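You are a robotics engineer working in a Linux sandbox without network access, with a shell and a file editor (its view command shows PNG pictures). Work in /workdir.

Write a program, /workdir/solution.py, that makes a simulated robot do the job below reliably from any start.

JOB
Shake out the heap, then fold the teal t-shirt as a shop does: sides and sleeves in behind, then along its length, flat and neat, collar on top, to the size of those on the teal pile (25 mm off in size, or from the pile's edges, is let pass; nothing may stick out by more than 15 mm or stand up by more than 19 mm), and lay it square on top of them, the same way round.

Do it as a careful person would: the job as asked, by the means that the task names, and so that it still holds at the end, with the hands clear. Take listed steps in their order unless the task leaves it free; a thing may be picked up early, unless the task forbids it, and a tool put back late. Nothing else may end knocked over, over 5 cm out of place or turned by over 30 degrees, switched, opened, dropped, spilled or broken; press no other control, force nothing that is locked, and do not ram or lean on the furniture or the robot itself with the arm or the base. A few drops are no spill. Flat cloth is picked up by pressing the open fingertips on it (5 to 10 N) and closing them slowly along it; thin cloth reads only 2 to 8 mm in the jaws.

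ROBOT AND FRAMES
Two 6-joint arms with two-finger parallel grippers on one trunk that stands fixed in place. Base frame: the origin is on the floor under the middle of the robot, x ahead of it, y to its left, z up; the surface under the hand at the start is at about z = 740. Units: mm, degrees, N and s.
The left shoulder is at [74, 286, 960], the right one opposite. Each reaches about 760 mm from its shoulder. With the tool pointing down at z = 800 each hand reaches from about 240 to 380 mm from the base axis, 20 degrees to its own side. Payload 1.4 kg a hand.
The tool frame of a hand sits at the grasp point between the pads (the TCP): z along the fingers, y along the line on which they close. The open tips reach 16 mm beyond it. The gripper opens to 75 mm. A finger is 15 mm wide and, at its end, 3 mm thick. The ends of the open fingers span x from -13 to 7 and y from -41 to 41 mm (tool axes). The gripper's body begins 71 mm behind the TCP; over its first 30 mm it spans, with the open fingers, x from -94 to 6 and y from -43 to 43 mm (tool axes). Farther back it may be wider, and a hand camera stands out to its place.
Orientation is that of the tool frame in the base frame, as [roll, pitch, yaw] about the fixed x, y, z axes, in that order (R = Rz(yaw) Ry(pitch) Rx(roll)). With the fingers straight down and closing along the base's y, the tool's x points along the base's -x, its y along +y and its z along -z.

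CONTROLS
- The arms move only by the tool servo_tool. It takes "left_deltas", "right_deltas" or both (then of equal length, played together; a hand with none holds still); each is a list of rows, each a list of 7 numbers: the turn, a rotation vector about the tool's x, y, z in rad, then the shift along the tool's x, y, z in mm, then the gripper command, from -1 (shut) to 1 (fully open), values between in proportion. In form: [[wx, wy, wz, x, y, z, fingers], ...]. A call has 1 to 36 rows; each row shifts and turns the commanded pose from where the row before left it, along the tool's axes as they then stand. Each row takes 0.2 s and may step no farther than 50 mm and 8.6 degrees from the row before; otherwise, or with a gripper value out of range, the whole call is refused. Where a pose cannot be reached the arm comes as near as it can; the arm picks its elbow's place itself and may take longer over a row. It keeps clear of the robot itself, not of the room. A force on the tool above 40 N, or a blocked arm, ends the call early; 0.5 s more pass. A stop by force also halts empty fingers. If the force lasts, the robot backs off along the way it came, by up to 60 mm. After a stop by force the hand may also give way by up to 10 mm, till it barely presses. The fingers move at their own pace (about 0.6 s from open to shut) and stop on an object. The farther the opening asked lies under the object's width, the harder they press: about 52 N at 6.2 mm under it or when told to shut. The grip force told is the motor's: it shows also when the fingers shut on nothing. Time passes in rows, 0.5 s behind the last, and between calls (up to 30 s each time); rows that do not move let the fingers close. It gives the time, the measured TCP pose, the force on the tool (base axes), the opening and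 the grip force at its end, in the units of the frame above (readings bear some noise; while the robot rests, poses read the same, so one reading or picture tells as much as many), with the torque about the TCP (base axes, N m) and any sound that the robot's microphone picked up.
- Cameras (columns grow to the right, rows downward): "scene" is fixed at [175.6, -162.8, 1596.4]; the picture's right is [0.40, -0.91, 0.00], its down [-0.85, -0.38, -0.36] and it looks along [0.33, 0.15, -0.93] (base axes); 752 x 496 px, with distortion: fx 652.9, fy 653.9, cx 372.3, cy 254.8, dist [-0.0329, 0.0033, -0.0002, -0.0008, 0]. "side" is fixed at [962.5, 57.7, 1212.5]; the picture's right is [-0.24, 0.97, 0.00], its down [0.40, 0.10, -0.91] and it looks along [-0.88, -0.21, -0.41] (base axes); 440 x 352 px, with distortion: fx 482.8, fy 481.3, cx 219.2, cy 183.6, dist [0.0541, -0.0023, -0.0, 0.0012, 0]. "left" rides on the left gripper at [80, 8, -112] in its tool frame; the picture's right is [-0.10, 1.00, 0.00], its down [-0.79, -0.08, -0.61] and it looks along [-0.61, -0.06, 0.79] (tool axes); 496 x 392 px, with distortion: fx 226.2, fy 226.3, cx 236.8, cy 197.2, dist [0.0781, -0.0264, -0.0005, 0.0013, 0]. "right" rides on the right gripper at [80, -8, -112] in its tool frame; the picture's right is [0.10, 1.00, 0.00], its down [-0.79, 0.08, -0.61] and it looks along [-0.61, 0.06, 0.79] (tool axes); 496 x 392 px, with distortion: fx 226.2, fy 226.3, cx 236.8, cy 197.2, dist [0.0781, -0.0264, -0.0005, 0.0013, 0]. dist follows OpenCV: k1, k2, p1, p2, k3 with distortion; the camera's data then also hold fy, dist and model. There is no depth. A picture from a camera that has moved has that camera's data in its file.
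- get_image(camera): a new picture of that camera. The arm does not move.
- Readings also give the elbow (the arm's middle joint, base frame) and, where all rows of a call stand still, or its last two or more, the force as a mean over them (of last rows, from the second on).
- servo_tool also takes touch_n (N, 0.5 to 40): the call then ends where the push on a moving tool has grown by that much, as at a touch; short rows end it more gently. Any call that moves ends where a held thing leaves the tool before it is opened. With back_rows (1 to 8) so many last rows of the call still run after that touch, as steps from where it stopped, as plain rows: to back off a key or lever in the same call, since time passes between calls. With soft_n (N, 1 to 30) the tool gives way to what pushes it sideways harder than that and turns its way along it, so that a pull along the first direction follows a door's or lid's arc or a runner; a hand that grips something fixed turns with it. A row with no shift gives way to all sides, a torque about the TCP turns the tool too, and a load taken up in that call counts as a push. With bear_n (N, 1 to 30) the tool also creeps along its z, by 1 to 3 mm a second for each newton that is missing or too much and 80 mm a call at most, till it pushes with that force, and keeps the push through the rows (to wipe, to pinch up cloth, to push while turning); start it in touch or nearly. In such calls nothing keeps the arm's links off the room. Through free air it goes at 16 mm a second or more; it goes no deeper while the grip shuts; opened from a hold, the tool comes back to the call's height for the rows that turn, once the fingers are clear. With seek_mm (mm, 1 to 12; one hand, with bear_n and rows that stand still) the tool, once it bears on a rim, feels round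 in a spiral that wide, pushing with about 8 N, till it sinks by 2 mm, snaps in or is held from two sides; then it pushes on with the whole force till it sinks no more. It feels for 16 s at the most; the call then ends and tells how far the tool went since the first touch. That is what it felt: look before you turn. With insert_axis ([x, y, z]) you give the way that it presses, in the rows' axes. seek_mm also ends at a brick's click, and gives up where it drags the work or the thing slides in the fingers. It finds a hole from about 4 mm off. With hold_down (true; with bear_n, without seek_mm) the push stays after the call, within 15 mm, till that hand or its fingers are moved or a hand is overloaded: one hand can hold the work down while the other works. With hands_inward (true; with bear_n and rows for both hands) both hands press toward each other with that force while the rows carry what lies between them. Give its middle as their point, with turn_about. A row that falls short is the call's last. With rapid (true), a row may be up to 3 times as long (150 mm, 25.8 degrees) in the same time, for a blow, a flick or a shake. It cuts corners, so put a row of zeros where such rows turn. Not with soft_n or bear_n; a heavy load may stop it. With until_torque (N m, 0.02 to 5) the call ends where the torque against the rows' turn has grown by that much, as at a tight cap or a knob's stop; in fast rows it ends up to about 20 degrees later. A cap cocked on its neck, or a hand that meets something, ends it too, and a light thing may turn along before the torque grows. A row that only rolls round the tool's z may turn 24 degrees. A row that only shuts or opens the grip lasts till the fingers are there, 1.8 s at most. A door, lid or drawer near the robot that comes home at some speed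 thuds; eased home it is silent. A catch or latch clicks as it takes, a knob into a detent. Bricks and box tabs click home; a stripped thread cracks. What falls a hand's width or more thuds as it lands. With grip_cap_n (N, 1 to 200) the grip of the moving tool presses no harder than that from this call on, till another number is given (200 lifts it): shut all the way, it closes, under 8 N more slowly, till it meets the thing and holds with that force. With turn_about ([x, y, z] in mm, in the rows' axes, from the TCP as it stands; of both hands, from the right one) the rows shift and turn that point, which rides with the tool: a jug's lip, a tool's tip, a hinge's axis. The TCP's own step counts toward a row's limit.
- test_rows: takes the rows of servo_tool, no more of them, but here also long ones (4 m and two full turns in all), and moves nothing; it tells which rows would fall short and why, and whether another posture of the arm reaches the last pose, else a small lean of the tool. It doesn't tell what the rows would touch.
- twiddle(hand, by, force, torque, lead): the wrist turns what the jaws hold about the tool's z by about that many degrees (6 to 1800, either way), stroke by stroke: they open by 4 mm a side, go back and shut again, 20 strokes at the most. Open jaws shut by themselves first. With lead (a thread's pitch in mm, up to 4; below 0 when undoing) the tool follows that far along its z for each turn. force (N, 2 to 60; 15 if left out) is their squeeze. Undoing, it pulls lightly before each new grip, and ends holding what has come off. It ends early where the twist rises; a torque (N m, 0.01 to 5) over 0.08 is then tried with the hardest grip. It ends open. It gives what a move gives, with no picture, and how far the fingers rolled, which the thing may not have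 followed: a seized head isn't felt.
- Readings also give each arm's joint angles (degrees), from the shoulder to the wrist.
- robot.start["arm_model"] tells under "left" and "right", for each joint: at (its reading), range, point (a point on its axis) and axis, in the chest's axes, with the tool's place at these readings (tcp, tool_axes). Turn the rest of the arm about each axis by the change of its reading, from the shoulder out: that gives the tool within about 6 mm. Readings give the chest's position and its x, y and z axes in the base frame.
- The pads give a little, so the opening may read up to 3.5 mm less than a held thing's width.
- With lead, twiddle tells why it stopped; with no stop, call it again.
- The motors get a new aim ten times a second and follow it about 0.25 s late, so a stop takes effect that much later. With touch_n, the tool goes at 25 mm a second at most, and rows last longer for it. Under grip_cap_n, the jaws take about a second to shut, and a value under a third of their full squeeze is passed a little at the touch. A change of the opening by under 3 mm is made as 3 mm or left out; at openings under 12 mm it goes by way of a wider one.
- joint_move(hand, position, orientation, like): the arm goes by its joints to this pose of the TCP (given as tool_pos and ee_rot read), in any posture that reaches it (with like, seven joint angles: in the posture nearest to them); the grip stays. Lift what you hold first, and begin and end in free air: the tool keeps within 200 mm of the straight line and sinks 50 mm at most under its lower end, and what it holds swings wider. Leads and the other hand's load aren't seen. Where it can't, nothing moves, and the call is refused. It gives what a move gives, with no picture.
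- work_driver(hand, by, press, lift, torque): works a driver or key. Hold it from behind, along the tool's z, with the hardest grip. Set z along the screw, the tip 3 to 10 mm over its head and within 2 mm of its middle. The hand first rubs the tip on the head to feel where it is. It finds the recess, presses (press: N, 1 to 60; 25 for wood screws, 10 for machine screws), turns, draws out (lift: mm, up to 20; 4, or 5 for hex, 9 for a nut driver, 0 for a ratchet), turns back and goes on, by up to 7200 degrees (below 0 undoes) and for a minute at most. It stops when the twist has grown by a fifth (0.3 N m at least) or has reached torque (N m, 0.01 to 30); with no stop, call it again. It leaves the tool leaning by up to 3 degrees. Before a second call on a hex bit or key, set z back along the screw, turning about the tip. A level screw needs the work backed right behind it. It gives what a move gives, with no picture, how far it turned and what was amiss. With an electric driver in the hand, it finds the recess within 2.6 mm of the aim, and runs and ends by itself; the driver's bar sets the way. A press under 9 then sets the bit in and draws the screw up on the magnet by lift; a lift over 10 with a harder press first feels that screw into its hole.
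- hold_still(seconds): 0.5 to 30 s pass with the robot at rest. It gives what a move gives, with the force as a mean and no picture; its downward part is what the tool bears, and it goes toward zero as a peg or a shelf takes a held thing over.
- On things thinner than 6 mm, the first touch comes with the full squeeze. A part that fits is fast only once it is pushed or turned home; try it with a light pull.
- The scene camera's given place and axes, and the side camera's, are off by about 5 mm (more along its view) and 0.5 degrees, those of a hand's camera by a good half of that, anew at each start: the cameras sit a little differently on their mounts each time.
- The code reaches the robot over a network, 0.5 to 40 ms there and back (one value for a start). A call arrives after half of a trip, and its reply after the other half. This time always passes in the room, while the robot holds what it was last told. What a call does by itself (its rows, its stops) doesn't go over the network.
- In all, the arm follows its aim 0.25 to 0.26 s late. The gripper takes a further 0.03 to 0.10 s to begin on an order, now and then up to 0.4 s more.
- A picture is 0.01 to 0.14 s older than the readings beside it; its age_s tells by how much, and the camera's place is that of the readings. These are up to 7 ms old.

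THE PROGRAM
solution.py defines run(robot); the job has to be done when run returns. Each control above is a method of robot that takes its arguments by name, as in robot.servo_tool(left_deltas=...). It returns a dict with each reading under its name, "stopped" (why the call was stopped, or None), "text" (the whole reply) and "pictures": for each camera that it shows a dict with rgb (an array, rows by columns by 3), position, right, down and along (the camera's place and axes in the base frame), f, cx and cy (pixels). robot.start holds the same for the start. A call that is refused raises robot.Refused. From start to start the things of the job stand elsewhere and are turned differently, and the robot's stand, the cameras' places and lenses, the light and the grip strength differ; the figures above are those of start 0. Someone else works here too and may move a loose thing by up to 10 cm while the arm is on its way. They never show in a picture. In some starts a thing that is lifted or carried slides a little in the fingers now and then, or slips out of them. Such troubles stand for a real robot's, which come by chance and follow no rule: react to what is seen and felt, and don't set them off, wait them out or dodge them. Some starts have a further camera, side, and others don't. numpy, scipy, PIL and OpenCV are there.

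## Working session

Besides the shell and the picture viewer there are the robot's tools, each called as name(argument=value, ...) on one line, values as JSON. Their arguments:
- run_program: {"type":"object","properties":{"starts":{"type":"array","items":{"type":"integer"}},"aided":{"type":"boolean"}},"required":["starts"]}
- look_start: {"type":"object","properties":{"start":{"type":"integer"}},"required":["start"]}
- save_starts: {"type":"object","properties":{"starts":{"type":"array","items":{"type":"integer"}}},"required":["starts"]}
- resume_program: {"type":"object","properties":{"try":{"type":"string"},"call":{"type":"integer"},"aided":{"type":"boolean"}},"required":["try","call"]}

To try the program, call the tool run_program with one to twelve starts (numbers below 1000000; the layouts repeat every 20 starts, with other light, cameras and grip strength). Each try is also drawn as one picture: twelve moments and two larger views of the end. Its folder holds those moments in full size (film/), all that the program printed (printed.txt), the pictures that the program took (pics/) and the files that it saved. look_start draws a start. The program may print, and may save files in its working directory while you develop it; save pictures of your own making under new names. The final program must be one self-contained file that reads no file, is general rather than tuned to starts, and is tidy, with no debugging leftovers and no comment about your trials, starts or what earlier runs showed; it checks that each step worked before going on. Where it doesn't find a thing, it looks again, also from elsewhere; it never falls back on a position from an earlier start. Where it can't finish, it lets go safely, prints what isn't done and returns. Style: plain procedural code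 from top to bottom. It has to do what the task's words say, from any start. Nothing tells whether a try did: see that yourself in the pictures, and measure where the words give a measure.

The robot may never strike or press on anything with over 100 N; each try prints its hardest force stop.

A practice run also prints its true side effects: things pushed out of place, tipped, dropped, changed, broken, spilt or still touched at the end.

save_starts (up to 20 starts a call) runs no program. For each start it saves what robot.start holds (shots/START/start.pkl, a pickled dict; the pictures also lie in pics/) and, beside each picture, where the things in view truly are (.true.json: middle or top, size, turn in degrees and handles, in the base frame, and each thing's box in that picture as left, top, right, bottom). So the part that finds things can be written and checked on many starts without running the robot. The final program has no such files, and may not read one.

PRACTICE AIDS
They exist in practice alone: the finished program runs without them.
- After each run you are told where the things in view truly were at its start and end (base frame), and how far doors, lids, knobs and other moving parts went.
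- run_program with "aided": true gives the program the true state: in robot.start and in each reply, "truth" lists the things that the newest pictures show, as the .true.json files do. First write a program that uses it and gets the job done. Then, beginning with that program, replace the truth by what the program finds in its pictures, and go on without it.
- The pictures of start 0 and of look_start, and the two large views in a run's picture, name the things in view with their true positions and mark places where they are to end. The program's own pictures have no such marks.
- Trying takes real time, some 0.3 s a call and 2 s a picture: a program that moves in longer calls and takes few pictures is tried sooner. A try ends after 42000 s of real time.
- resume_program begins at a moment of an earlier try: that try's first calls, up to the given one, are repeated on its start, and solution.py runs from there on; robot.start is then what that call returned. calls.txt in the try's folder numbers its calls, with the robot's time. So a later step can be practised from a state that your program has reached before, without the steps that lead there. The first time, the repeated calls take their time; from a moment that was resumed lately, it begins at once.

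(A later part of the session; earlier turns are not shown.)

```bash
cd /workdir/w; cat parts/c_hands.py
```

```text
from b_see import *
# ---------------------------------------------------------------- working with the fingertips

FINGER = 14.0   # from the grasp point to where cloth is held, along the fingers
SLANT = 0.55   # how far off square the board can be pushed
# The hand's camera, body and wrist: where they are on the tool, how far the robot's beam keeps them off, and their girth.
BULKY_PARTS = (((80, 0, -112), (201, 490, 892), 30), ((-44, 0, -100), (252, 540, 1060), 55), ((-44, 0, -166), (0, 0, 0), 55))
SWIVELS, TILTS = np.meshgrid(np.arange(-90, 91, 5.0), np.arange(-51, 124, 3.0), indexing="ij")


def tip_of(hand, read=False):
    """Where the fingertips are told to be, or where they are read to be, corrected."""
    axes = Rotation.from_euler("xyz", readings[hand + "_ee_rot"], degrees=True).as_matrix()
    position, axes = true_pose(hand, joints_for(hand, *((measured(hand), axes) if read else aim[hand][:2])))
    return position + FINGER * axes[:, 2]


def stance(hand):
    """Heading and tilt of the tool, as it is told to be."""
    axes = true_pose(hand, joints_for(hand, *aim[hand][:2]))[1]
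    heading = wrap(bearing(axes[:, :2] @ unit(90 + rolls[hand] * SIDE[hand])) - 90)
    return heading, np.degrees(np.arctan2(axes[:2, 2] @ unit(heading), -axes[2, 2]))


def clear_of_shelf(place, girth):
    """Furniture may stand a hand's width beyond the table's left end."""
    return local(place, world["table"])[..., 1] < TABLE_SIZE[1] / 2 + 60 - girth


def options(hand, tip, heading, firmness=1.0, lean=0, roll=0, finger=FINGER):
    """Joint angles and awkwardness of every stance that puts the fingertips here; inf where none does."""
    axes = tool_axes(heading + SWIVELS, TILTS, -roll * SIDE[hand])
    joints = true_joints(hand, tip - finger * axes[..., 2], axes)
    room = np.minimum(joints - JOINT_LOW, JOINT_HIGH - joints)
    clear = room.min(-1) > 0
    for corner, gap in (((100, 0, -112), 22), ((-94, 0, -71), 18), ((0, 50, -75), -8), ((0, -50, -75), -8)):
        place = at_height(tip, max(tip[2], TABLE_Z + 6)) + axes @ np.subtract(corner, (0, 0, finger))
        clear &= place[..., 2] > gap + np.where(inside(place[..., :2], world["board"], PILE_SIZE, -15), PILE_Z, TABLE_Z)
    tool, axes = pose_for(hand, joints)
    clear &= reach(hand, (tool - axes @ (44.4, 0, 166.2))[..., :2]) > 80   # the wrist keeps off the turntable's axis
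    elbow = shoulder(hand)[:2] + np.moveaxis((20 + 324 * unit(joints[..., 1])[1]) * unit(joints[..., 0]), 0, -1)
    clear &= clear_of_shelf(elbow, 50)
    for part, keep_out, girth in BULKY_PARTS:
        place = tool + axes @ part
        clear &= (np.abs(place) > keep_out).any(-1) & clear_of_shelf(place[..., :2], girth)
    cost = firmness * (SWIVELS / 20) ** 2 + ((TILTS - lean) / (12 if lean else 50)) ** 2
    cost += (np.maximum(0, 10 - room) ** 2).sum(-1) / 60
    return joints, np.where(clear, cost, np.inf)


def awkwardness(hand, tip, heading=0.0, firmness=1.0, lean=0, roll=0):
    return options(hand, tip, heading, firmness, lean, roll)[1].min()


def postures(hand, tips, turns, firmness, start=None):
    """The smoothest and least awkward joint angles along a path of the fingertips; a turn is heading, lean and roll."""
    def change(swivel, tilt):
        return ((SWIVELS - swivel) / 5) ** 2 + ((TILTS - tilt) / 6) ** 2

    totals, choices = [], []
    total = np.zeros(SWIVELS.shape) if start is None else change(start[0] - turns[0][0], start[1])
    steps = -np.add.outer(np.arange(-3, 4) ** 2, (np.arange(-6, 7) / 2) ** 2)
    for tip, (heading, lean, roll) in zip(tips, turns):
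        joints, cost = options(hand, tip, heading, firmness, lean, roll)
        total = ndimage.grey_erosion(total, structure=steps, mode="nearest") + cost
        if not np.isfinite(total.min()):
            raise Trouble(f"the {hand} hand cannot reach {np.round(tip)}")
        totals.append(total)
        choices.append(joints)
    path, onward = [], 0
    for total, joints in zip(totals[::-1], choices[::-1]):
        best = np.unravel_index((total + onward).argmin(), total.shape)
        onward = change(SWIVELS[best], TILTS[best])
        path.append(joints[best])
    return path[::-1]


def carry(paths, headings=None, pace=45, firmness=1.0, lean=0, rolled=()):
    """Moves the fingertips together along lines of points, turning evenly to the given headings and rolls."""
    rolled = rolls | dict(zip(HANDS, rolled))
    corners = {hand: np.array([tip_of(hand), *path], float) for hand, path in paths.items()}
    legs = np.max([np.linalg.norm(np.diff(points, axis=0), axis=1) for points in corners.values()], axis=0)
    turn = max(abs(heading - stance(hand)[0]) for hand, heading in headings.items()) if headings else 0
    counts = np.ceil(np.maximum(legs / pace, turn / 8 * legs / (legs.sum() + 1e-6))).clip(1).astype(int)
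    routes = {}
    for hand, points in corners.items():
        tips = np.vstack([np.linspace(a, b, count + 1)[1:] for a, b, count in zip(points, points[1:], counts)])
        heading, tilt = stance(hand)
        turns = np.linspace((heading, tilt if lean else 0, rolls[hand]),
                            (headings[hand] if headings else heading, lean, rolled[hand]), len(tips) + 1)
        routes[hand] = postures(hand, tips, turns[1:], firmness, (heading, tilt))
    rolls.update(rolled)
    sweep(routes, 140)


def shift(moves, grip=None, rows=1):
    """Small moves of the hands that leave their turn as it is."""
    play({hand: [(aim[hand][0] + np.array(move) * k / rows, aim[hand][1]) for k in range(1, rows + 1)]
          for hand, move in moves.items()}, grip)


def ease_off(hands):
    """Takes the push off hands that press on the table, so that they do not spring aside when they rise."""
    shift({hand: measured(hand) - aim[hand][0] for hand in hands}, rows=2)


def retire(hands):
    """Takes empty hands up and back to where they rest."""
    go_to_rest(hands, {hand: joints_for(hand, *aim[hand][:2]) - (0, 25 * (aim[hand][0][2] < 1000), 0, 0, 0, 0) for hand in hands})


def peek(hand, spot, offsets=(-90, 90)):
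    """Pictures of the table before and behind a spot, by the camera of an empty hand."""
    pictures = []
    for offset in offsets:
        joints, cost = options(hand, at_height(np.add(spot, (offset, 0)), TABLE_Z), 0, 3, finger=320)
        sweep({hand: [joints[np.unravel_index(cost.argmin(), cost.shape)]]}, grip=-1, rest=1)
        pictures.append(take_picture(hand))
    return pictures


def hover(spots, headings, grip, firmness, lean=0, roll=0, height=18):
    """Brings open hands from above to just over their spots."""
    routes = {}
    for hand, spot in spots.items():
        tips = [at_height(spot, TABLE_Z + height + above) for above in (112, 52, 0)]
        routes[hand] = postures(hand, tips, [(headings[hand], lean, roll)] * 3, firmness)
        rolls[hand] = roll
    sweep({hand: route[:2] for hand, route in routes.items()}, grip=grip)
    sweep({hand: route[2:] for hand, route in routes.items()}, pace=30)


def give(hand, spot):
    """How far the soft arm gives way, outward and upward, for each newton that it presses on the table."""
    return at_height(0.55 * unit(bearing(spot - shoulder(hand)[:2])), 1) * reach(hand, spot) ** 2 / 100000


def press(spots, force=8):
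    """Lowers the fingertips onto their spots till they bear on the table with about this force."""
    unloaded, paths = {}, {}
    for hand, spot in spots.items():
        unloaded[hand] = readings[hand + "_contact_force"][2]
        touch = aim[hand][0] + at_height(0.7 * (spot - tip_of(hand, read=True)[:2]).clip(-10, 10), TABLE_Z - 4 - tip_of(hand)[2])
        paths[hand] = [(place, aim[hand][1]) for place in ((aim[hand][0] + touch) / 2, touch,
                                                           *(touch - np.outer((0.3, 0.65), force * give(hand, spot))))]
    play(paths)
    excess = {hand: np.clip(readings[hand + "_contact_force"][2] - unloaded[hand] - force, -4, 6) for hand in spots}
    if max(map(abs, excess.values())) > 2:
        shift({hand: excess[hand] * give(hand, spot) for hand, spot in spots.items()})


def pinch(spots, headings, opening=0.4, firmness=1.0, lean=0, least=(1.0, 1.0, 1.0), deeper=(0, 0)):
    """Presses the open fingertips on the cloth and shuts them across the heading.

    Each try has to leave at least so many mm in the jaws; the next one is wider, and deeper in the cloth."""
    hover(spots, headings, opening, firmness, lean)
    for enough in least:
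        try:
            press(spots)
        except Trouble:   # a hard first touch has stopped the hands
            press(spots)
        shift(dict.fromkeys(spots, (0, 0, 0)), grip=-1)
        holding.update(hand for hand in spots if readings[hand + "_grip_width"] > enough)
        spots = {hand: spot + deeper for hand, spot in spots.items() if hand not in holding}
        if not spots:
            return
        opening += 0.1
        shift(dict.fromkeys(spots, (0, 0, 0)), grip=opening)
        shift({hand: (0, 0, TABLE_Z + 35 - tip_of(hand)[2]) for hand in spots}, rows=3)
        shift({hand: at_height(spot - tip_of(hand)[:2], 0) for hand, spot in spots.items()})
    raise Trouble("the fingers did not pick up the cloth")


def let_go(hands):
    """Opens the hands and draws them up."""
    holding.difference_update(hands)
    shift({hand: (0, 0, 0) for hand in hands}, grip=0.1)
    carry({hand: [at_height(tip_of(hand), max(tip_of(hand)[2] + 30, TABLE_Z + 200))] for hand in hands}, pace=40, firmness=0.3)


def gap():
    return np.linalg.norm(tip_of("left", read=True) - tip_of("right", read=True))


def pull_taut():
    """Moves the hands apart till the cloth between them holds them back; gives its length."""
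    across = tip_of("left") - tip_of("right")
    across /= np.linalg.norm(across)
    while gap() < 860:
        strain = np.linalg.norm(tip_of("left") - tip_of("right")) - gap()
        if strain > 30:
            return gap()
        carry({hand: [tip_of(hand) + (50 - strain) / 2 * SIDE[hand] * across] for hand in HANDS}, firmness=0.3)
    raise Trouble("the hands do not hold the same cloth")


def shake(hands, stroke, times=2):
    carry({hand: [tip_of(hand) + np.array(stroke) * out for out in (1, 1, 0, 0) * times] for hand in hands},
          pace=140, firmness=0.3)


def slide(hand, spot, poses, heading, opening):
    """Slides cloth through poses under the fingertips; the spot and the heading are in its own frame."""
    hover({hand: placed(spot, poses[0])}, {hand: poses[0][2] + heading}, opening, 3, height=35)
    carry({hand: [at_height(placed(spot, poses[0]), TABLE_Z - 7)]}, pace=15, firmness=3)
    spot = local(tip_of(hand, read=True)[:2], poses[0])
    carry({hand: [at_height(placed(spot, pose), TABLE_Z - 7) for pose in poses[1:]]}, {hand: poses[-1][2] + heading}, 32, 3)
    shift({hand: at_height(placed(spot, poses[-1]) - tip_of(hand, read=True)[:2], 0)})
    ease_off([hand])
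    carry({hand: [tip_of(hand) + z * UP for z in (50, 180)]})
    retire([hand])


def moved(pose, step):
    """A pose shifted along its own axes."""
    return np.array([*placed(step, pose), pose[2]])


def pivoted(pose, pivot, turn):
    """A pose swung about one of its own points till it has this turn."""
    return moved(np.array([*placed(pivot, pose), turn]), np.negative(pivot))


def push_lines(board, goal):
    """Where a fingertip may start, meet the board's long edge and end, to push it to the goal and turn it on the way."""
    ahead, aside = local(goal[:2], board)
    if abs(aside) < 20 < abs(ahead):   # lengthwise it can only be moved in a zigzag
        ahead, aside = ahead / 2, np.copysign(ahead / 2 / SLANT, -200 - board[1])
    side, turn = np.sign(aside), np.clip(np.radians(goal[2] - board[2]) / abs(aside), -0.0022, 0.0022)
    way = np.array([np.clip(ahead / abs(aside) + side * turn * BOARD_SIZE[1] / 2, -SLANT, SLANT), side])
    contact = -way * (BOARD_SIZE[1] / 2 + 3) + (BOARD_SIZE[1] / 2 * turn * aside / np.expm1(abs(aside) / 215), 0)
    for nearer in range(0, 201, 20):
        yield side, *placed(contact - (nearer, 0) + np.outer([-16, 0, min(abs(aside) + 16, 260 - nearer)], way), board)


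def skim(hand, start, end, heading, lean):
    """Moves the fingertips along a line just over the table: lower they would jam on it, higher ride over the board."""
    length, z, unloaded = np.linalg.norm(end - start), TABLE_Z - 3, readings[hand + "_contact_force"][2]
    for gone in np.unique(np.minimum((0, 8, 18, 32, 55, 90, 140, 200, 260, length), length)):
        carry({hand: [at_height(start + (end - start) * gone / length, z)]}, {hand: heading}, 15, 5, lean)
        pressed = (readings[hand + "_contact_force"][2] - unloaded - 2) * give(hand, tip_of(hand)[:2])[2]
        z += np.clip(TABLE_Z + 4.5 - tip_of(hand, read=True)[2], -6, 3) + np.clip(pressed, 0, 5)
        print("skim", gone, tip_of(hand, read=True)[2], pressed, z)


def push_board(board, goal):
    """One push with shut fingers; where it can, the hand leans away from the pile."""
    for side, start, contact, end in push_lines(board, goal):
        hand = "left" if start[1] + end[1] > -150 else "right"
        points = (start, start + 6 * unit(bearing(start - shoulder(hand)[:2])), end)
        for heading, lean, roll, most in ((board[2] + 90 * side, 20, -90 * side * SIDE[hand], 3), (board[2], 0, 0, 8)):
            if all(awkwardness(hand, at_height(point, TABLE_Z), heading, 5, lean, roll) < most for point in points):
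                hover({hand: start}, {hand: heading}, -1, 5, lean, roll)
                with suppress(Trouble):   # the next push makes up for one that ends early
                    skim(hand, start, end, heading, lean)
                back = tip_of(hand, read=True)[:2] + (start - contact) / 2
                carry({hand: [at_height(back, TABLE_Z + z) for z in (12, 190)]}, firmness=3, lean=lean)
                retire([hand])
                return
    raise Trouble("the board's edge is out of reach")


def move_board(goal, good=lambda pose: False):
    """Pushes the board towards a goal till it is seen in a good place."""
    for _ in range(12):
        if good(world["board"]) or np.abs(local(goal[:2], world["board"])).max() <= 20:
            return
        print('board', world["board"], 'goal', goal)
        push_board(world["board"], goal)
        find_board(look())
    raise Trouble("the board would not slide to its place")
```

```bash
cd /workdir/w; sed -n 1,330p parts/d_shirt.py
```

```text
from c_hands import *
# ---------------------------------------------------------------- finding the shirt

# The shirt's own frame starts in the middle of its hem; x runs across it, and the collar lies towards -y.
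HALF_OUTLINE = -np.array([(231, 0), (238, 395), (283, 377), (357, 482), (323, 532), (213, 607),
                          (93, 657), (78, 673), (50, 658), (20, 652)], float)
OUTLINE = np.vstack([HALF_OUTLINE, HALF_OUTLINE[::-1] * (-1, 1), HALF_OUTLINE[:1]])
CUFF = HALF_OUTLINE[3]   # the near sleeve's outermost tip
FOLD = 139.0   # from the middle to a side fold
SHOULDER, NECK, COLLAR = -637.0, -652.0, -673.0   # where the shirt ends: at a side fold, in the middle, and at most
BOTH_LAYERS = (2.7, 2.45, 2.45)   # the jaws read more than this when they hold front and back together


def largest_patch(field):
    labels, count = ndimage.label(ndimage.binary_opening(field > 0.5, iterations=2))
    sizes = np.bincount(labels.ravel())[1:]
    if not count or sizes.max() * CELL ** 2 < 1500:
        raise Trouble("the shirt is not in sight")
    return ndimage.binary_fill_holes(ndimage.binary_dilation(labels == 1 + sizes.argmax(), iterations=3, mask=field > 0.5))


def cloth_on_table(pictures, z=TABLE_Z + 3):
    """A map that is 1 on the shirt, 0 on the bare table and nan where neither is seen; and the shirt's cells."""
    field = chart(pictures, "cloth", z, past_pile=True)
    field = np.where(ndimage.binary_opening(np.isnan(field), iterations=3), np.nan, np.nan_to_num(field))   # thin shadows
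    shirt = largest_patch(field)
    return np.where(shirt, np.fmax(field, ndimage.binary_erosion(shirt, iterations=2)), field), shirt


def heap_on_table():
    """The cells that the shirt covers in every view, so that its height adds nothing to its outline."""
    pictures = look()
    views = [in_picture(picture, "cloth", MAP_XY, TABLE_Z + 6) for picture in pictures]
    views.append(np.where(np.abs(MAP_XY[..., 1] + 40) < 240,
                          in_picture(take_picture("scene"), "cloth", MAP_XY, TABLE_Z + 6), np.nan))
    return largest_patch(np.where(inside(MAP_XY, world["board"], BOARD_SIZE, -10), 0, np.fmin.reduce(views)))


def outermost_tip(shirt, origin):
    """The shirt's tip that is farthest from origin: where to pinch it, and the way that it points."""
    points = MAP_XY[shirt]
    tip = points[np.linalg.norm(points - origin, axis=1).argmax()]
    direction = bearing(tip - points[np.linalg.norm(points - tip, axis=1) < 60].mean(0))
    tip = points[np.linalg.norm(points - tip, axis=1) < 25].mean(0)
    return tip, direction


def piece(wanted, outline=OUTLINE):
    points, normals = beads(outline, 8)
    keep = wanted(*points.T)
    return points[keep], normals[keep]


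# Pieces of the outline on the side that is nearer to the robot.
HEM_PIECE = piece(lambda x, y: (x < 20) & (y > -220))
SHOULDER_PIECE = piece(lambda x, y: (x < 85) & (y < -590))
NECK_PIECE = piece(lambda x, y: (x > -120) & (y < -610))
# The chest with one sleeve, by how it is turned when the shirt is laid out from the other sleeve and the hem.
CHEST_PIECES = {-46: piece(lambda x, y: (x < 90) & (y < -300)), -134: piece(lambda x, y: (x > -90) & (y < -300))}
# The collar's end of the shirt once its sides are folded in.
CHEST_END = tuple(map(np.vstack, zip(piece(lambda x, y: (np.abs(x) < FOLD) & (y < -600)),
                                     beads(np.array([(-FOLD, -450), (-FOLD, SHOULDER)]), 8),
                                     beads(np.array([(FOLD, SHOULDER), (FOLD, -450)]), 8))))
# The hands' ways over the second fold: a share of their distance from it, a step towards the hem, and a height.
# The sleeve goes first, and so low that it rolls over as a whole; lifted high, its free corner would flop back.
PAGE_TURN = {"left": ((-1, 0, 8), (-0.9, 0, 25), (-0.45, 0, 58), (0.2, 0, 72), (0.75, 0, 50), (1, 0, 20)),
             "right": ((-1, 0, 8), (-0.84, 8, 40), (-0.58, 25, 55), (-0.29, 40, 60),
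                       (0, 45, 70), (0.34, 42, 100), (0.64, 28, 100), (0.9, 6, 66), (1.04, -3, 27))}
LEEWAY = 25.0   # how far the folded shirt may be off the pile's size and edges
PAST_HEM = 33.0   # how far beyond the hem the shoulders are laid
ABOVE_CREASE = 99.0   # how far the print's orange bars then are from the crease
# Side by side the hands lean inward; to reach far, they also tip ahead: heading inward, lean and roll.
UPRIGHT, TIPPED = (90, 27, 0), (42, 43, -57)


def fit(field, outline, pose, tolerance=5):
    """Settles a piece of the outline on the map; gives its pose and the share of it that fits."""
    pose, off = settle(field, *outline, pose)
    borne = inside(placed(outline[0], pose), world["table"], TABLE_SIZE, 10)
    return pose, np.mean(borne & (np.abs(off) < tolerance)) / max(borne.mean(), 0.7)


def search(field, outline, turns, tolerance=5):
    poses = best_poses(slopes_of(field, tolerance + 1), *outline, turns)
    return max((fit(field, outline, pose, tolerance) for pose in poses[:5]), key=lambda found: found[1])


def traced(shirt, pose, wanted):
    """A piece of the outline that the shirt has now, in the frame of pose."""
    rim = max(cv2.findContours(shirt.astype(np.uint8), cv2.RETR_EXTERNAL, cv2.CHAIN_APPROX_NONE)[0], key=len)
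    rim = ndimage.gaussian_filter1d(MAP_ORIGIN + CELL * rim[:, 0, ::-1], 2, axis=0, mode="wrap")
    return piece(wanted, local(rim[::3], pose))


def follow(field, outline, pose):
    """Finds a traced outline again, near the pose where it should be now."""
    seen, share = search(field, outline, pose[2] + np.arange(-15, 16, 3), 8)
    print("follow", pose, seen, share)
    return seen if share > 0.35 and np.linalg.norm(seen - pose) < 120 else pose


def edge_at(field, pose, start, end, reach=45):
    """How far the cloth's edge lies outside of a line in the frame of pose; outside is on the line's right."""
    points, normals = beads(np.array([start, end], float), 8)
    off = edge_offsets(lambda p: on_map(field, p), placed(points, pose), turned(normals, pose[2]), reach, 0.3)
    if np.isfinite(off).mean() < 0.3:
        raise Trouble("an edge of the shirt is not where it should be")
    return np.nanmedian(off)


def shows_print(pictures, pose):
    chest = placed(np.mgrid[-70:71:5, -530:-420:5].reshape(2, -1).T, pose)
    share = np.mean(on_map(chart(pictures, "teal", TABLE_Z + 3), chest) < 0.4)
    print("print", share)
    return share > 0.025


# ---------------------------------------------------------------- room on the table

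def on_table(points, margin):
    return inside(points, world["table"], TABLE_SIZE, margin).all()


def choose_bed():
    """Where the shirt is to lie once its sides are folded: collar to the right, on the table and in reach."""
    return np.array([445.0, max(y for y in range(100, 291, 5) if y == 100 or on_table((790, y), 0)), 0.0])


def make_room():
    """Slides the board to the right till it is clear of the bed, but well on the table and still in reach."""
    def effort(x):
        return max(reach("right", (x, y - BOARD_SIZE[1] / 2)), 570) + 0.3 * abs(x - world["home"][0])

    collar = world["bed"][1] + COLLAR
    y = collar - 55 - BOARD_SIZE[1] / 2
    x = min((x for x in range(250, 700, 5) if on_table((x, y), 105)), key=effort)
    move_board(np.array([x, y, 0.0]),
               lambda pose: placed(rectangle(*BOARD_SIZE), pose)[:, 1].max() < collar - 28 and pose[0] < x + 35)


# ---------------------------------------------------------------- from a heap to a flat shirt

def across(direction, hand, spot):
    """The heading at which the jaws shut along a direction."""
    outward = bearing(spot - shoulder(hand)[:2]) / 2
    return outward + wrap(2 * (direction + 90 - outward)) / 2


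def pinch_tip(hand, shirt, origin):
    spot, direction = outermost_tip(shirt, origin)
    pinch({hand: spot}, {hand: across(direction, hand, spot)}, least=(1.8, 1.4, 1.0), deeper=-10 * unit(direction))


def raised(hand, height):
    return at_height(tip_of(hand), max(tip_of(hand)[2], TABLE_Z + height))


def hold_up(middle, length, height, rolled=(0, 0)):
    """Raises the cloth between the hands, level and taut; gives its length."""
    carry({hand: [raised(hand, 90), (450, middle + SIDE[hand] * length / 2, TABLE_Z + height)] for hand in HANDS},
          dict.fromkeys(HANDS, 0), 60, 0.3, rolled=rolled)
    return pull_taut()


def take_heap():
    """Takes the shirt by its outermost tip, with the right hand if that reaches it."""
    shirt = heap_on_table()
    middle = MAP_XY[shirt].mean(0)
    shirt &= np.minimum(reach("left", MAP_XY), reach("right", MAP_XY)) < 680
    shirt &= inside(MAP_XY, world["table"], TABLE_SIZE, 15) & (MAP_XY[..., 0] > 250)
    spot, _ = outermost_tip(shirt, middle)
    pinch_tip("right" if reach("right", spot) < max(650, reach("left", spot)) else "left", shirt, middle)


def hand_over():
    """The left hand trails the shirt to the right, where the right hand takes the same tip."""
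    retire(["right"])
    carry({"left": [raised("left", 160), (420, 170, 1400), (420, 140, 1100), (420, -150, TABLE_Z + 50),
                    (420, -200, TABLE_Z + 15)]}, {"left": -45}, 60, 0.1)
    let_go(["left"])
    retire(["left"])
    pinch_tip("right", heap_on_table(), (420, 370))


def shake_out(middle):
    """Shakes the shirt from the right hand, and takes the trailing corner with the left; gives their distance."""
    for z in (1390, 1180):
        retire(["left"])
        carry({"right": [raised("right", 160), (400, -60, 1300), (380, -100, 1530)]}, {"right": 35}, 60, 0.1)
        shake(["right"], (-20, 105, -15))
        carry({"right": [(390, -180, z + 100), (410, -330, z), (430, -450, z - 170)]}, {"right": -10}, 45, 0.1)
        trail = np.where(MAP_XY[..., 1] > -280, chart(peek("left", (405, -40)), "cloth", TABLE_Z + 3), 0)
        if (trail > 0.5).sum() * CELL ** 2 > 3000:
            pinch_tip("left", largest_patch(trail), (430, -640))
            return hold_up(middle, min(gap(), 630), 550)
    raise Trouble("the shirt does not hang down from the hand")


def lay_away(middle, length, start, far, height, lead=0.0):
    """Sweeps the shirt between the hands away over the table, so fast that what hangs down trails and lands flat.

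    The hands stay level for the share of the way that lead gives, which keeps the lower edge from tucking under."""
    def first_in_reach(choices, z):
        x = next((x for x in choices if all(awkwardness(hand, np.array([x, lanes[hand], TABLE_Z + z]), 0, 0.3, roll=rolls[hand]) < 8
                                            for hand in HANDS)), choices[-1])
        print("lay", x, z, length)
        return x, TABLE_Z + z

    lanes = {hand: middle + SIDE[hand] * (length + 16) / 2 for hand in HANDS}
    ends = np.array([first_in_reach(range(290, 450, 10), start), first_in_reach(range(far, 700, -5), height)])
    for shares, pace in (((0,), 40), ((0, 0, 0.17, 0.34, 0.51, 0.66, 0.78, 0.87, 0.93, 0.97, 1), 140)):
        way = ends[0] + np.c_[shares, np.interp(shares, (lead, 1), (0, 1))] * (ends[1] - ends[0])
        carry({hand: [(x, lanes[hand], z) for x, z in way] for hand in HANDS}, dict.fromkeys(HANDS, 0), pace, 0.3)


def take_shoulders():
    """Regrips till the hands hold a sleeve and the opposite corner, lays the chest out, and takes it by the shoulders."""
    middle = max(y for y in range(-200, 31, 5) if on_table((740, y + 375), 0))
    for attempt in range(10):
        if "right" not in holding:
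            hand_over()
        length = shake_out(middle)
        print("diagonal", length)
        if length < 735:   # not yet a sleeve and the opposite corner
            let_go(["left" if length > 600 and attempt % 2 == 0 else "right"])
            continue
        shake(HANDS, (-130, 0, 0))
        lay_away(middle, length, 490, 725, 75)
        let_go(["right"])
        field, _ = cloth_on_table(peek("right", (410, middle - 130)))
        pose, share, turn = max(((*search(field, outline, range(turn - 15, turn + 16, 3), 14), turn)
                                 for turn, outline in CHEST_PIECES.items()), key=lambda found: found[1])
        print("sleeve", pose, share)
        if share > 0.45 and abs(pose[2] - turn) < 12:
            let_go(["left"])
            retire(HANDS)
            neck, _ = fit(field, NECK_PIECE, pose)
            print("neck", neck, _, placed((FOLD, SHOULDER), neck) - placed((FOLD, SHOULDER), pose))
            seam = placed(np.linspace((-206, -595), (-115, -632), 10), pose)
            pinch({"left": seam[reach("left", seam).clip(635).argmin()], "right": placed((170, -609), neck)},
                  {"left": max(turn, -108), "right": turn + 154}, 0.35, 2, 22, (2.4, 2.4, 1), 8 * unit(turn + 90))
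            return
    raise Trouble("the shirt would not open")


def take_one_side():
    """Shakes the shirt by its shoulders, so that front and back hang true, and takes the hem below the right hand."""
    middle = world["bed"][1] - 230
    width = hold_up(middle, 365, 690, (-70, -55))
    print("shoulders", width)
    shake(HANDS, (-110, 0, 0))
    devrun.snap()
    lay_away(middle, width, 645, 800, 250, 0.3)
    carry({"left": [(755, middle + 60, TABLE_Z + 110)], "right": [(775, min(middle - 300, -330), TABLE_Z + 160)]}, pace=50, firmness=0.3)
    let_go(["left"])
    retire(["left"])
    devrun.snap()
    _, shirt = cloth_on_table(peek("left", (405, middle - 90)))
    corner = outermost(shirt, np.zeros(3), (-1, -1), (200, middle - 330), (560, middle))
    y = min(corner[1] + 98, middle - width / 2 + 95)
    edge = outermost(shirt, np.zeros(3), (-1, 0), (200, y - 8), (560, y + 8))
    print("corner", corner, edge, middle - width / 2)
    pinch({"left": edge + (22, 0)}, {"left": -12}, 0.35, 2, least=BOTH_LAYERS, deeper=(16, 0))
    spread_out((-65, 108))   # the right hand rolls the long way round, as the shirt has turned over since it took hold


# ---------------------------------------------------------------- folding

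def spread_out(rolled):
    """Lifts the shirt by the two ends of a side's fold line, so that this side drops, and lays it out with that on top."""
    middle = world["bed"][1] + SHOULDER / 2
    length = hold_up(middle, 565, 580, rolled)
    print("side", length)
    shake(HANDS, (-110, 0, 0))
    devrun.snap()
    lay_away(middle, length, 540, 795, 45)
    devrun.snap()
    let_go(HANDS)
    retire(HANDS)


def outermost(shirt, pose, way, low, high):
    """The shirt's last point in one direction, within a box; all in the frame of pose."""
    points = local(MAP_XY[shirt], pose)
    points = points[((points > low) & (points < high)).all(1)]
    if not len(points):
        raise Trouble("the shirt does not lie spread out")
    return points[points @ way > (points @ way).max() - 4].mean(0)


def find_flat_shirt():
    """Maps the spread shirt; gives its pose as the hem and as the near shoulder show it, and whether it lies face up."""
    pictures = look()
    field, shirt = cloth_on_table(pictures)
    (hem, hem_share), (top, top_share) = (search(field, outline, range(-21, 22, 3)) for outline in (HEM_PIECE, SHOULDER_PIECE))
    print("inspect", hem, hem_share, top, top_share)
    if min(hem_share, top_share) < 0.55 or np.linalg.norm(placed((0, NECK), top) - placed((0, NECK), hem)) > 90:
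        raise Trouble("the shirt does not lie flat")
    return field, shirt, hem, top, shows_print(pictures, top)


def hem_corner(shirt, hem):
    return outermost(shirt, hem, (-1, 1), (-300, -150), (0, 50))


def fold_first_side():
    """Sees to it that the shirt lies on its face, with the far side folded in; gives what is seen of it."""
    field, shirt, hem, top, face_up = find_flat_shirt()
    if face_up:
        edge = outermost(shirt, hem, (0, 1), (-FOLD - 40, -100), (-FOLD - 25, 50))[1]
        pinch({"left": placed((-FOLD + 4, edge - 22), hem), "right": placed((-FOLD - 10, SHOULDER + 20), top)},
              {hand: top[2] - 90 * SIDE[hand] for hand in HANDS}, 0.35, 2, 25, BOTH_LAYERS)
        spread_out((-65, -65))
        field, shirt, hem, top, face_up = find_flat_shirt()
    if face_up:
        raise Trouble("the shirt does not lie on its face")
    return field, shirt, hem, top


def fold_second_side():
    """Turns the near side and its sleeve over like a page, about a line parallel to the first fold."""
    field, shirt, hem, top = fold_first_side()
    body = np.array([*hem[:2], bearing(hem[:2] - placed((0, NECK), top)) - 90])
    far = [(FOLD + 10 + edge_at(field, body, (FOLD + 10, y - 60), (FOLD + 10, y + 60)), y) for y in (-100, -500)]
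    cuff = placed(outermost(shirt, body, (-1, 0), (-450, -560), (0, -400)), body)
    print("fold", far, "slack", placed(CUFF, body) - cuff, body)
    if np.linalg.norm(placed(CUFF, body) - cuff) > 48:
        raise Trouble("the first side is not folded in neatly")
    far = placed(far, body)
    strip = moved(np.array([*far[0], bearing(far[0] - far[1]) - 90]), (-FOLD - 22, 100))   # folds and pinches take up 22 mm
```

```bash
cd /workdir/w; sed -n 330,670p parts/d_shirt.py
```

```text
    strip = moved(np.array([*far[0], bearing(far[0] - far[1]) - 90]), (-FOLD - 22, 100))   # folds and pinches take up 22 mm
    pinch({"left": placed(hem_corner(shirt, hem) + (-2, -14), hem), "right": cuff + (10, -20)},
          {"left": hem[2] - 90, "right": top[2] + 102}, 0.1)
    drawn = strip - (0, 0, np.degrees(max(0, placed((0, -500), strip)[0] - 660) / 500))
    print("strip", strip, drawn)
    arcs = {}
    for hand in HANDS:
        radius, y = local(tip_of(hand, read=True)[:2], strip) + (FOLD, 2 * SIDE[hand])
        arcs[hand] = [at_height(placed((-share * radius - FOLD, y + aside), drawn), TABLE_Z + z) for share, aside, z in PAGE_TURN[hand]]
    carry({hand: arc[:1] for hand, arc in arcs.items()}, pace=20)
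    carry({"right": arcs["right"][1:-5]}, {"right": strip[2] + 20}, 30, 3, rolled=(0, -60))
    devrun.snap(("side", "scene"))
    carry({hand: arc[-5:] for hand, arc in arcs.items()}, {"left": strip[2], "right": strip[2] - 15}, 35, 3, rolled=(-90, -90))
    holding.clear()
    shift(dict.fromkeys(HANDS, (0, 0, 0)), grip=0.1)
    carry({"left": [tip_of("left") + (45, 0, z) for z in (0, 180)], "right": [tip_of("right") + (25, 0, z) for z in (12, 180)]},
          pace=25, firmness=0.3)
    retire(HANDS)


def side_edges(field, pose, y, span=30):
    """Where the two side folds are, around y in the frame of pose."""
    return (-FOLD - edge_at(field, pose, (-FOLD, y + span), (-FOLD, y - span)),
            FOLD + edge_at(field, pose, (FOLD, y - span), (FOLD, y + span)))


def boxed(shirt, turns):
    """The pose of the smallest rectangle round the cloth, in the middle of its end towards +y."""
    turn = min(turns, key=lambda turn: np.ptp(turned(MAP_XY[shirt], -turn), axis=0).prod())
    x, y = turned(MAP_XY[shirt], -turn).T
    return np.array([*turned(((x.min() + x.max()) / 2, y.max()), turn), turn])


def near_edge(y):
    """Where the table begins, at this distance to the side."""
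    return next(x for x in range(100, 600) if on_table((x, y), 0))


def swing_round():
    """Swings the collar end towards the robot, as far as the table goes, so that both hands reach the shoulders."""
    field, shirt = cloth_on_table(look(), TABLE_Z + 5)
    poses = [centred(field, boxed(shirt, range(-20, 21)), (-100, -500))]
    print("widths", [np.ptp(side_edges(field, poses[0], y)) for y in (-60, -300, -550)])
    while len(poses) < 20:
        pose = pivoted(poses[-1], (0, -160), poses[-1][2] - 4)
        corner = placed((-FOLD, SHOULDER), pose)
        if corner[0] < 238 or not on_table(corner, 0):
            break
        poses.append(pose)
    # The hem is to stay on the table, but the left hand cannot reach under the right arm.
    room = TABLE_SIZE[1] / 2 - local(placed((-FOLD, 0), poses[-1]), world["table"])[1]
    leftward = max(min(room, 0), -150 - placed((-FOLD, SHOULDER), poses[-1])[1])
    print("swing", poses[-1], leftward)
    slide("right", (-105, -500), poses + np.linspace(0, (0, leftward, 0), len(poses)), 30, -0.2)


def centred(field, pose, stations):
    """A pose set midway between the side folds, as they lie at two places along the shirt."""
    low, high = (placed((np.mean(side_edges(field, pose, y)), y), pose) for y in stations)
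    return moved(np.array([*high, wrap(bearing(low - high) - 90)]), (0, -stations[1]))


def find_strip(field):
    """The shirt's pose as its chest and as its lower half show it, once its sides are folded in."""
    pose, share = search(field, CHEST_END, range(-78, -17, 3), 8)
    print("end", pose, share)
    if share < 0.5:
        raise Trouble("the sides are not folded in neatly")
    chest = centred(field, pose, (-450, -590))
    return chest, centred(field, centred(field, chest, (-330, -480)), (-150, -330))


def find_print(pictures, hem, z=TABLE_Z):
    """How far the print's orange bars are from the crease, and their slant; None unless both are in view."""
    devrun.keep(pictures)
    grid = np.moveaxis(np.mgrid[-100:101:2, -330:-50], 0, -1)
    orange = on_map(chart(pictures, "wood", z + 25), placed(grid, hem)) > 0.5
    labels, _ = ndimage.label(ndimage.binary_closing(orange, np.ones((3, 13))))
    bars = labels == 1 + np.bincount(labels.ravel(), minlength=2)[1:].argmax()
    x, y = grid[np.arange(len(grid)), bars.argmax(1)][bars.any(1)].T
    if 48 < len(x) < 72:
        slant, y = np.polyfit(x[5:-10] - x.mean(), y[5:-10], 1)
        with suppress(Trouble):
            return 80 + edge_at(chart(pictures, "teal", z + 12), hem, (-110, y - 80), (110, y - 80), 60), slant


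def fold_length():
    """Rolls the chest over onto the hem's half, so low that the sleeves cannot drop out.

    The arms are too short for one stroke: half way they press down and draw the whole shirt round and nearer."""
    def tip(hand, pose, y, z, outward=0):
        return at_height(placed((lanes[hand] - outward * SIDE[hand], y + leads[hand]), pose), TABLE_Z + z)

    def headings(style, pose):
        return {hand: pose[2] + 90 - style[0] * SIDE[hand] for hand in HANDS}

    def go(style, *steps):
        carry({hand: [tip(hand, *step) for step in steps] for hand in HANDS}, headings(style, steps[-1][0]), 28,
              lean=style[1], rolled=style[2:] * 2)
        devrun.snap(("side", "scene"))

    def middle():
        return np.mean([tip_of(hand, read=True)[:2] for hand in HANDS], axis=0)

    def farthest(last, z, most):
        for y in np.arange(last, SHOULDER + 200, -5):
            if all(awkwardness(hand, tip(hand, hem, y, z), headings(TIPPED, hem)[hand], 1, *TIPPED[1:]) < most for hand in HANDS):
                break
        return y

    def draw(poses, y):
        go(TIPPED, (hem, y, -10))
        held = local(middle(), hem)
        go(UPRIGHT, *[(pose, y, -9, 2.5 * step) for step, pose in enumerate(poses)])   # leaning wrists give way inward
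        ease_off(HANDS)
        picture = take_picture("scene")
        devrun.keep([picture])
        seen = follow(in_picture(picture, "cloth", MAP_XY, TABLE_Z + 10), outline, moved(np.r_[middle(), -90], -held))
        return np.r_[seen[:2], bearing(seen[:2] - middle()) - bearing(-held)]

    field, shirt = cloth_on_table(look(), TABLE_Z + 9)
    chest, hem = find_strip(field)
    outline = traced(shirt, hem, lambda x, y: y > -200)
    lane = np.ptp(side_edges(field, chest, -590)) / 2 - 25
    lanes, leads = {hand: -SIDE[hand] * lane for hand in HANDS}, dict.fromkeys(HANDS, 0)
    ends = {hand: SHOULDER - edge_at(field, chest, (x - 8, SHOULDER), (x + 8, SHOULDER)) for hand, x in lanes.items()}
    print("lane", lane, ends, chest, hem)
    pinch({hand: tip(hand, chest, ends[hand] + 11 + 2 * SIDE[hand], 0)[:2] for hand in HANDS}, headings(UPRIGHT, chest),
          0.2, 3, UPRIGHT[1], (1.75, 1.5, 1), 5 * unit(chest[2] + 90))
    lanes = {hand: local(tip_of(hand, read=True)[:2], chest)[0] for hand in HANDS}
    y = farthest(-320, -10, 5)
    go(UPRIGHT, (chest, SHOULDER + 35, 30), (chest, SHOULDER + 75, 52))
    go(TIPPED, (chest, SHOULDER + 140, 52), (hem, y, 54))
    pivot = (-40, -100)
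    spare = placed(pivot, hem)[0] - pivot[1] + (SHOULDER + y) / 2 - max(near_edge(0) - 55, 155)
    drawn = moved(hem, (0, spare / unit(hem[2])[1]))
    hem = draw([pivoted(drawn, pivot, turn) for turn in np.linspace(hem[2], -92, 7)], y)
    print("stroke", lanes, y, drawn, hem)
    y = -40
    go(TIPPED, (hem, local(middle(), hem)[1] + 10, 48), (hem, -170, 62), (hem, -110, 75), (hem, y, 105))
    for gain in (1.5, 2):   # the crease moves half as far as the hands
        distance, slant = find_print([take_picture("scene")], hem) or (ABOVE_CREASE + (y + 30 - PAST_HEM) / 2, 0)
        print("overlap", y, distance, np.degrees(slant))
        leads = {hand: leads[hand] + SIDE[hand] * np.clip(0.4 * slant * lane, -12, 12) for hand in HANDS}
        y = farthest(y + 30 + max(0, gain * (ABOVE_CREASE - distance)), 27, 10) - 30
        go(TIPPED, (hem, y, 120))
    print("overlap", y, leads)
    go(TIPPED, (hem, y + 20, 70, -4), (hem, y + 30, 27, -4))
    print("overlap", find_print([take_picture("scene")], hem))
    let_go(HANDS)
    retire(HANDS)


def find_packet(pictures):
    """The folded shirt's pose, in the middle of its crease and with x towards the collar; its width there; its outline."""
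    field, shirt = cloth_on_table(pictures, TABLE_Z + 12)
    pose = centred(field, boxed(shirt, range(50, 131)), (-60, -280))
    pose = moved(pose, (0, edge_at(field, pose, (100, 0), (-100, 0))))
    packet = pose - (0, 0, 90)
    sides = np.array([side_edges(field, pose, y, 12) for y in range(-30, -300, -20)])
    distance, _ = find_print(pictures, moved(packet, (250, 0)) - (0, 0, 90)) or (0, 0)
    print("packet", packet, distance, _, sides.T.round().astype(int).tolist())
    if (np.ptp(sides, axis=0).max() > 28 or np.ptp(sides) > PILE_SIZE[1] + LEEWAY + 3
            or np.median(np.ptp(sides, axis=1)) < PILE_SIZE[1] - LEEWAY or abs(distance + 4 - ABOVE_CREASE) > LEEWAY):
        raise Trouble("the shirt is not folded neatly to the size of the pile")
    return packet, np.ptp(sides[0]), traced(shirt, packet, lambda x, y: x > 30)


def scoop(packet, width):
    """Slips a finger of each hand under the folded shirt, from the sides and near the crease, and grips it there.

    Gives where each hand holds it, in its own frame, and at what height that hand felt the table."""
    spots = {hand: placed((35, SIDE[hand] * (width / 2 + 12)), packet) for hand in HANDS}
    hover(spots, {hand: packet[2] - 60 * SIDE[hand] for hand in HANDS}, 0.2, 0.5, 63, 90, 40)
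    shift(dict.fromkeys(HANDS, (0, 0, -37)), rows=3)
    grips = {hand: np.array([35, SIDE[hand] * width / 2, TABLE_Z - 16 + (measured(hand) - aim[hand][0])[2]]) for hand in HANDS}
    steer(grips, packet, [(0, 12, 17), (2, -16, 17)], pace=10)
    for hand in HANDS:   # a finger that has jammed on the table is raised a little
        grips[hand][2] += 5 * (np.linalg.norm(measured(hand) - aim[hand][0]) > 20)
    steer(grips, packet, [(2, -16, 17), (5, -44, 17)], pace=10)
    shift(dict.fromkeys(HANDS, (0, 0, 0)), grip=-1)
    holding.update(HANDS)
    for hand in HANDS:
        grips[hand][:2] = local(tip_of(hand, read=True)[:2], packet) + (-6, 14 * SIDE[hand])
    print("grips", grips)
    return grips


def steer(grips, pose, steps, pace=25, heading=60, lean=63):
    """Moves the hands to their grips on a folded shirt at this pose, and by steps ahead, outward and up from there."""
    paths = {hand: [grip + np.multiply(step, (1, SIDE[hand], 1)) for step in steps] for hand, grip in grips.items()}
    carry({hand: [at_height(placed(point[:2], pose), point[2]) for point in path] for hand, path in paths.items()},
          {hand: pose[2] - heading * SIDE[hand] for hand in grips}, pace, 0.5, lean=lean)
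    devrun.snap(("side", "scene"))


def release(grips, pose, height, heading=60, lean=63):
    """Draws the lower fingers out from under the folded shirt, each while the other hand keeps it in place."""
    def draw_out(hand):
        holding.discard(hand)
        shift({hand: (0, 0, 0)}, grip=-0.2)
        steer({hand: grips[hand]}, pose, [(-8, 55, height + 8), (-8, 70, height + 60)], 25, heading, lean)

    draw_out("right")
    shift({"right": (0, 0, 0)}, grip=-1)
    steer({"right": grips["right"]}, pose, [(5, -15, height + 55), (5, -15, height - 2)], 30, heading, min(lean, 45))
    draw_out("left")
    steer({"right": grips["right"]}, pose, [(5, -15, height + 60)], 30, heading, min(lean, 45))
    steer(grips, np.array([380, pose[1], 0]), [(0, 90, 280)], 60, heading, 30)
    retire(HANDS)


def push_away():
    """Slides the folded shirt to the back of the table, so that the board fits in before it."""
    packet, width, _ = find_packet(look())
    if abs(packet[1]) > 55 or abs(packet[2]) > 7:
        centre = placed((120, 0), packet)
        lever = np.clip(125 ** 2 * np.radians(packet[2]) * centre[1] / (centre[1] ** 2 + 100), -100, 60)
        slide("left" if centre[1] > 0 else "right", (160 + lever, 0), np.linspace(packet, (packet[0], 0, 0), 3), 0, 1)
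        packet, width, _ = find_packet(look())
    goal = moved(packet, (min(636, near_edge(0) + TABLE_SIZE[0] - 345) - packet[0], 0))
    if goal[0] - packet[0] > 35:
        grips = scoop(packet, width)
        steer(grips, packet, [(0, 0, 6)], 12)
        steer(grips, goal, [(0, 0, 6)])
        release(grips, goal, 0)


def fetch_board(packet):
    """Pushes the board round the folded shirt's corner till it lies before the crease."""
    def in_line(pose):
        return pose[1] > packet[1] - 450 and placed(rectangle(*BOARD_SIZE), pose)[2, 0] < packet[0] - 5

    goal = moved(packet * (1, 1, 0), (-BOARD_SIZE[0] / 2 - 22, -3))
    move_board(moved(goal, (-25, -300)), in_line)
    move_board(goal)


def stack():
    """Brings the board before the folded shirt and draws the shirt up onto the pile, crease first."""
    pictures = look()
    find_board(pictures)
    packet, width, outline = find_packet(pictures)
    fetch_board(packet)
    pictures = look()
    find_board(pictures)
    packet = follow(cloth_on_table(pictures, TABLE_Z + 12)[0], outline, packet)
    end = moved(world["board"], PILE_OFFSET - (PILE_SIZE[0] / 2 + 9, 0)) + (0, 0, 1)   # the hands lag by 9 mm
    grips = scoop(packet, width)
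    steer(grips, packet, [(0, 0, 40), (-10, 2, 85)], 20)
    steer(grips, end, [(330, 2, 85), (170, 2, 112)])   # held high, it does not drag the pile's top shirt along
    steer(grips, end, [(45, 2, 112)], 25, 70, 30)
    steer(grips, end, [(12, 2, 90), (0, 2, 62)], 20, 70, 30)
    release(grips, end, 52, 70, 30)


def check_pile():
    """Checks that all cloth lies within the pile's edges, with the print on top and the right way round."""
    pictures = look()
    find_board(pictures)
    pile = moved(world["board"], PILE_OFFSET)
    cloth = local(MAP_XY[largest_patch(chart(pictures, "cloth", PILE_Z))], pile)
    beyond = np.r_[cloth.max(0), -cloth.min(0)] - np.tile(PILE_SIZE, 2) / 2
    distance, _ = find_print(pictures, moved(pile, (64, 0)) - (0, 0, 90), PILE_Z) or (0, 0)
    print("pile", beyond, distance, _)
    if np.abs(beyond).max() > LEEWAY + 5 or abs(distance - ABOVE_CREASE) > LEEWAY + 5:
        raise Trouble("the shirt does not lie square on the pile")


def put_board_back():
    move_board(world["home"])


# ---------------------------------------------------------------- the job

def clear_hands():
    """Takes empty hands out of the way, then lowers what is held onto the table and lets go of it."""
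    def withdraw(hands):
        for step in (let_go, retire):
            for hand in hands:
                with suppress(Trouble, robot.Refused):
                    step([hand])

    withdraw([hand for hand in HANDS if hand not in holding])
    with suppress(Trouble, robot.Refused):
        if any(tip_of(hand)[2] > TABLE_Z + 140 for hand in holding):
            carry({hand: [(470, -50 + 160 * SIDE[hand] * (len(holding) - 1), TABLE_Z + 110)] for hand in holding},
                  dict.fromkeys(holding, 0), 60, 0.1, rolled=(0, 0))
    withdraw(sorted(holding))


def attempt(*steps):
    """Takes the steps in turn; tells whether all of them worked."""
    for step in steps:
        try:
            adrift.update(HANDS)   # many small steps add up to a few mm
            step()
            devrun.mark(step.__name__)
        except (Trouble, robot.Refused) as trouble:
            print(f"{step.__name__}: {trouble}")
            clear_hands()
            return False
    return True


def insist(step, times=2):
    return any(attempt(step) for _ in range(times))


def wake(machine):
    """Takes the robot over and brings its hands to where they rest."""
    global robot
    robot = machine
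    readings.update(robot.start)
    for hand in HANDS:
        aim[hand] = [measured(hand), None, -1.0]
        adopt_measured(hand)
    with suppress(Trouble, robot.Refused):
        go_to_rest(HANDS, {hand: joints_for(hand, at_height(aim[hand][0], max(aim[hand][0][2], 1000)), aim[hand][1])
                           for hand in HANDS})


def run(robot):
    wake(robot)
    if not insist(find_bearings, 3):
        print("Not done: the shirt is untouched, as the table and the pile were not found.")
        return
    world["home"], world["bed"] = world["board"], choose_bed()
    stacked = any(attempt(make_room, take_heap, take_shoulders, take_one_side, fold_second_side, swing_round, fold_length)
                  and insist(push_away) and insist(stack) for _ in range(6))
    if not stacked:
        print("Not done: the shirt is not folded and not on the pile.")
    elif not attempt(check_pile):
        print("Not done: the shirt is folded, but it does not lie square on the pile.")
    if not insist(put_board_back):
        print("Not done: the pile is not back in its place.")
```

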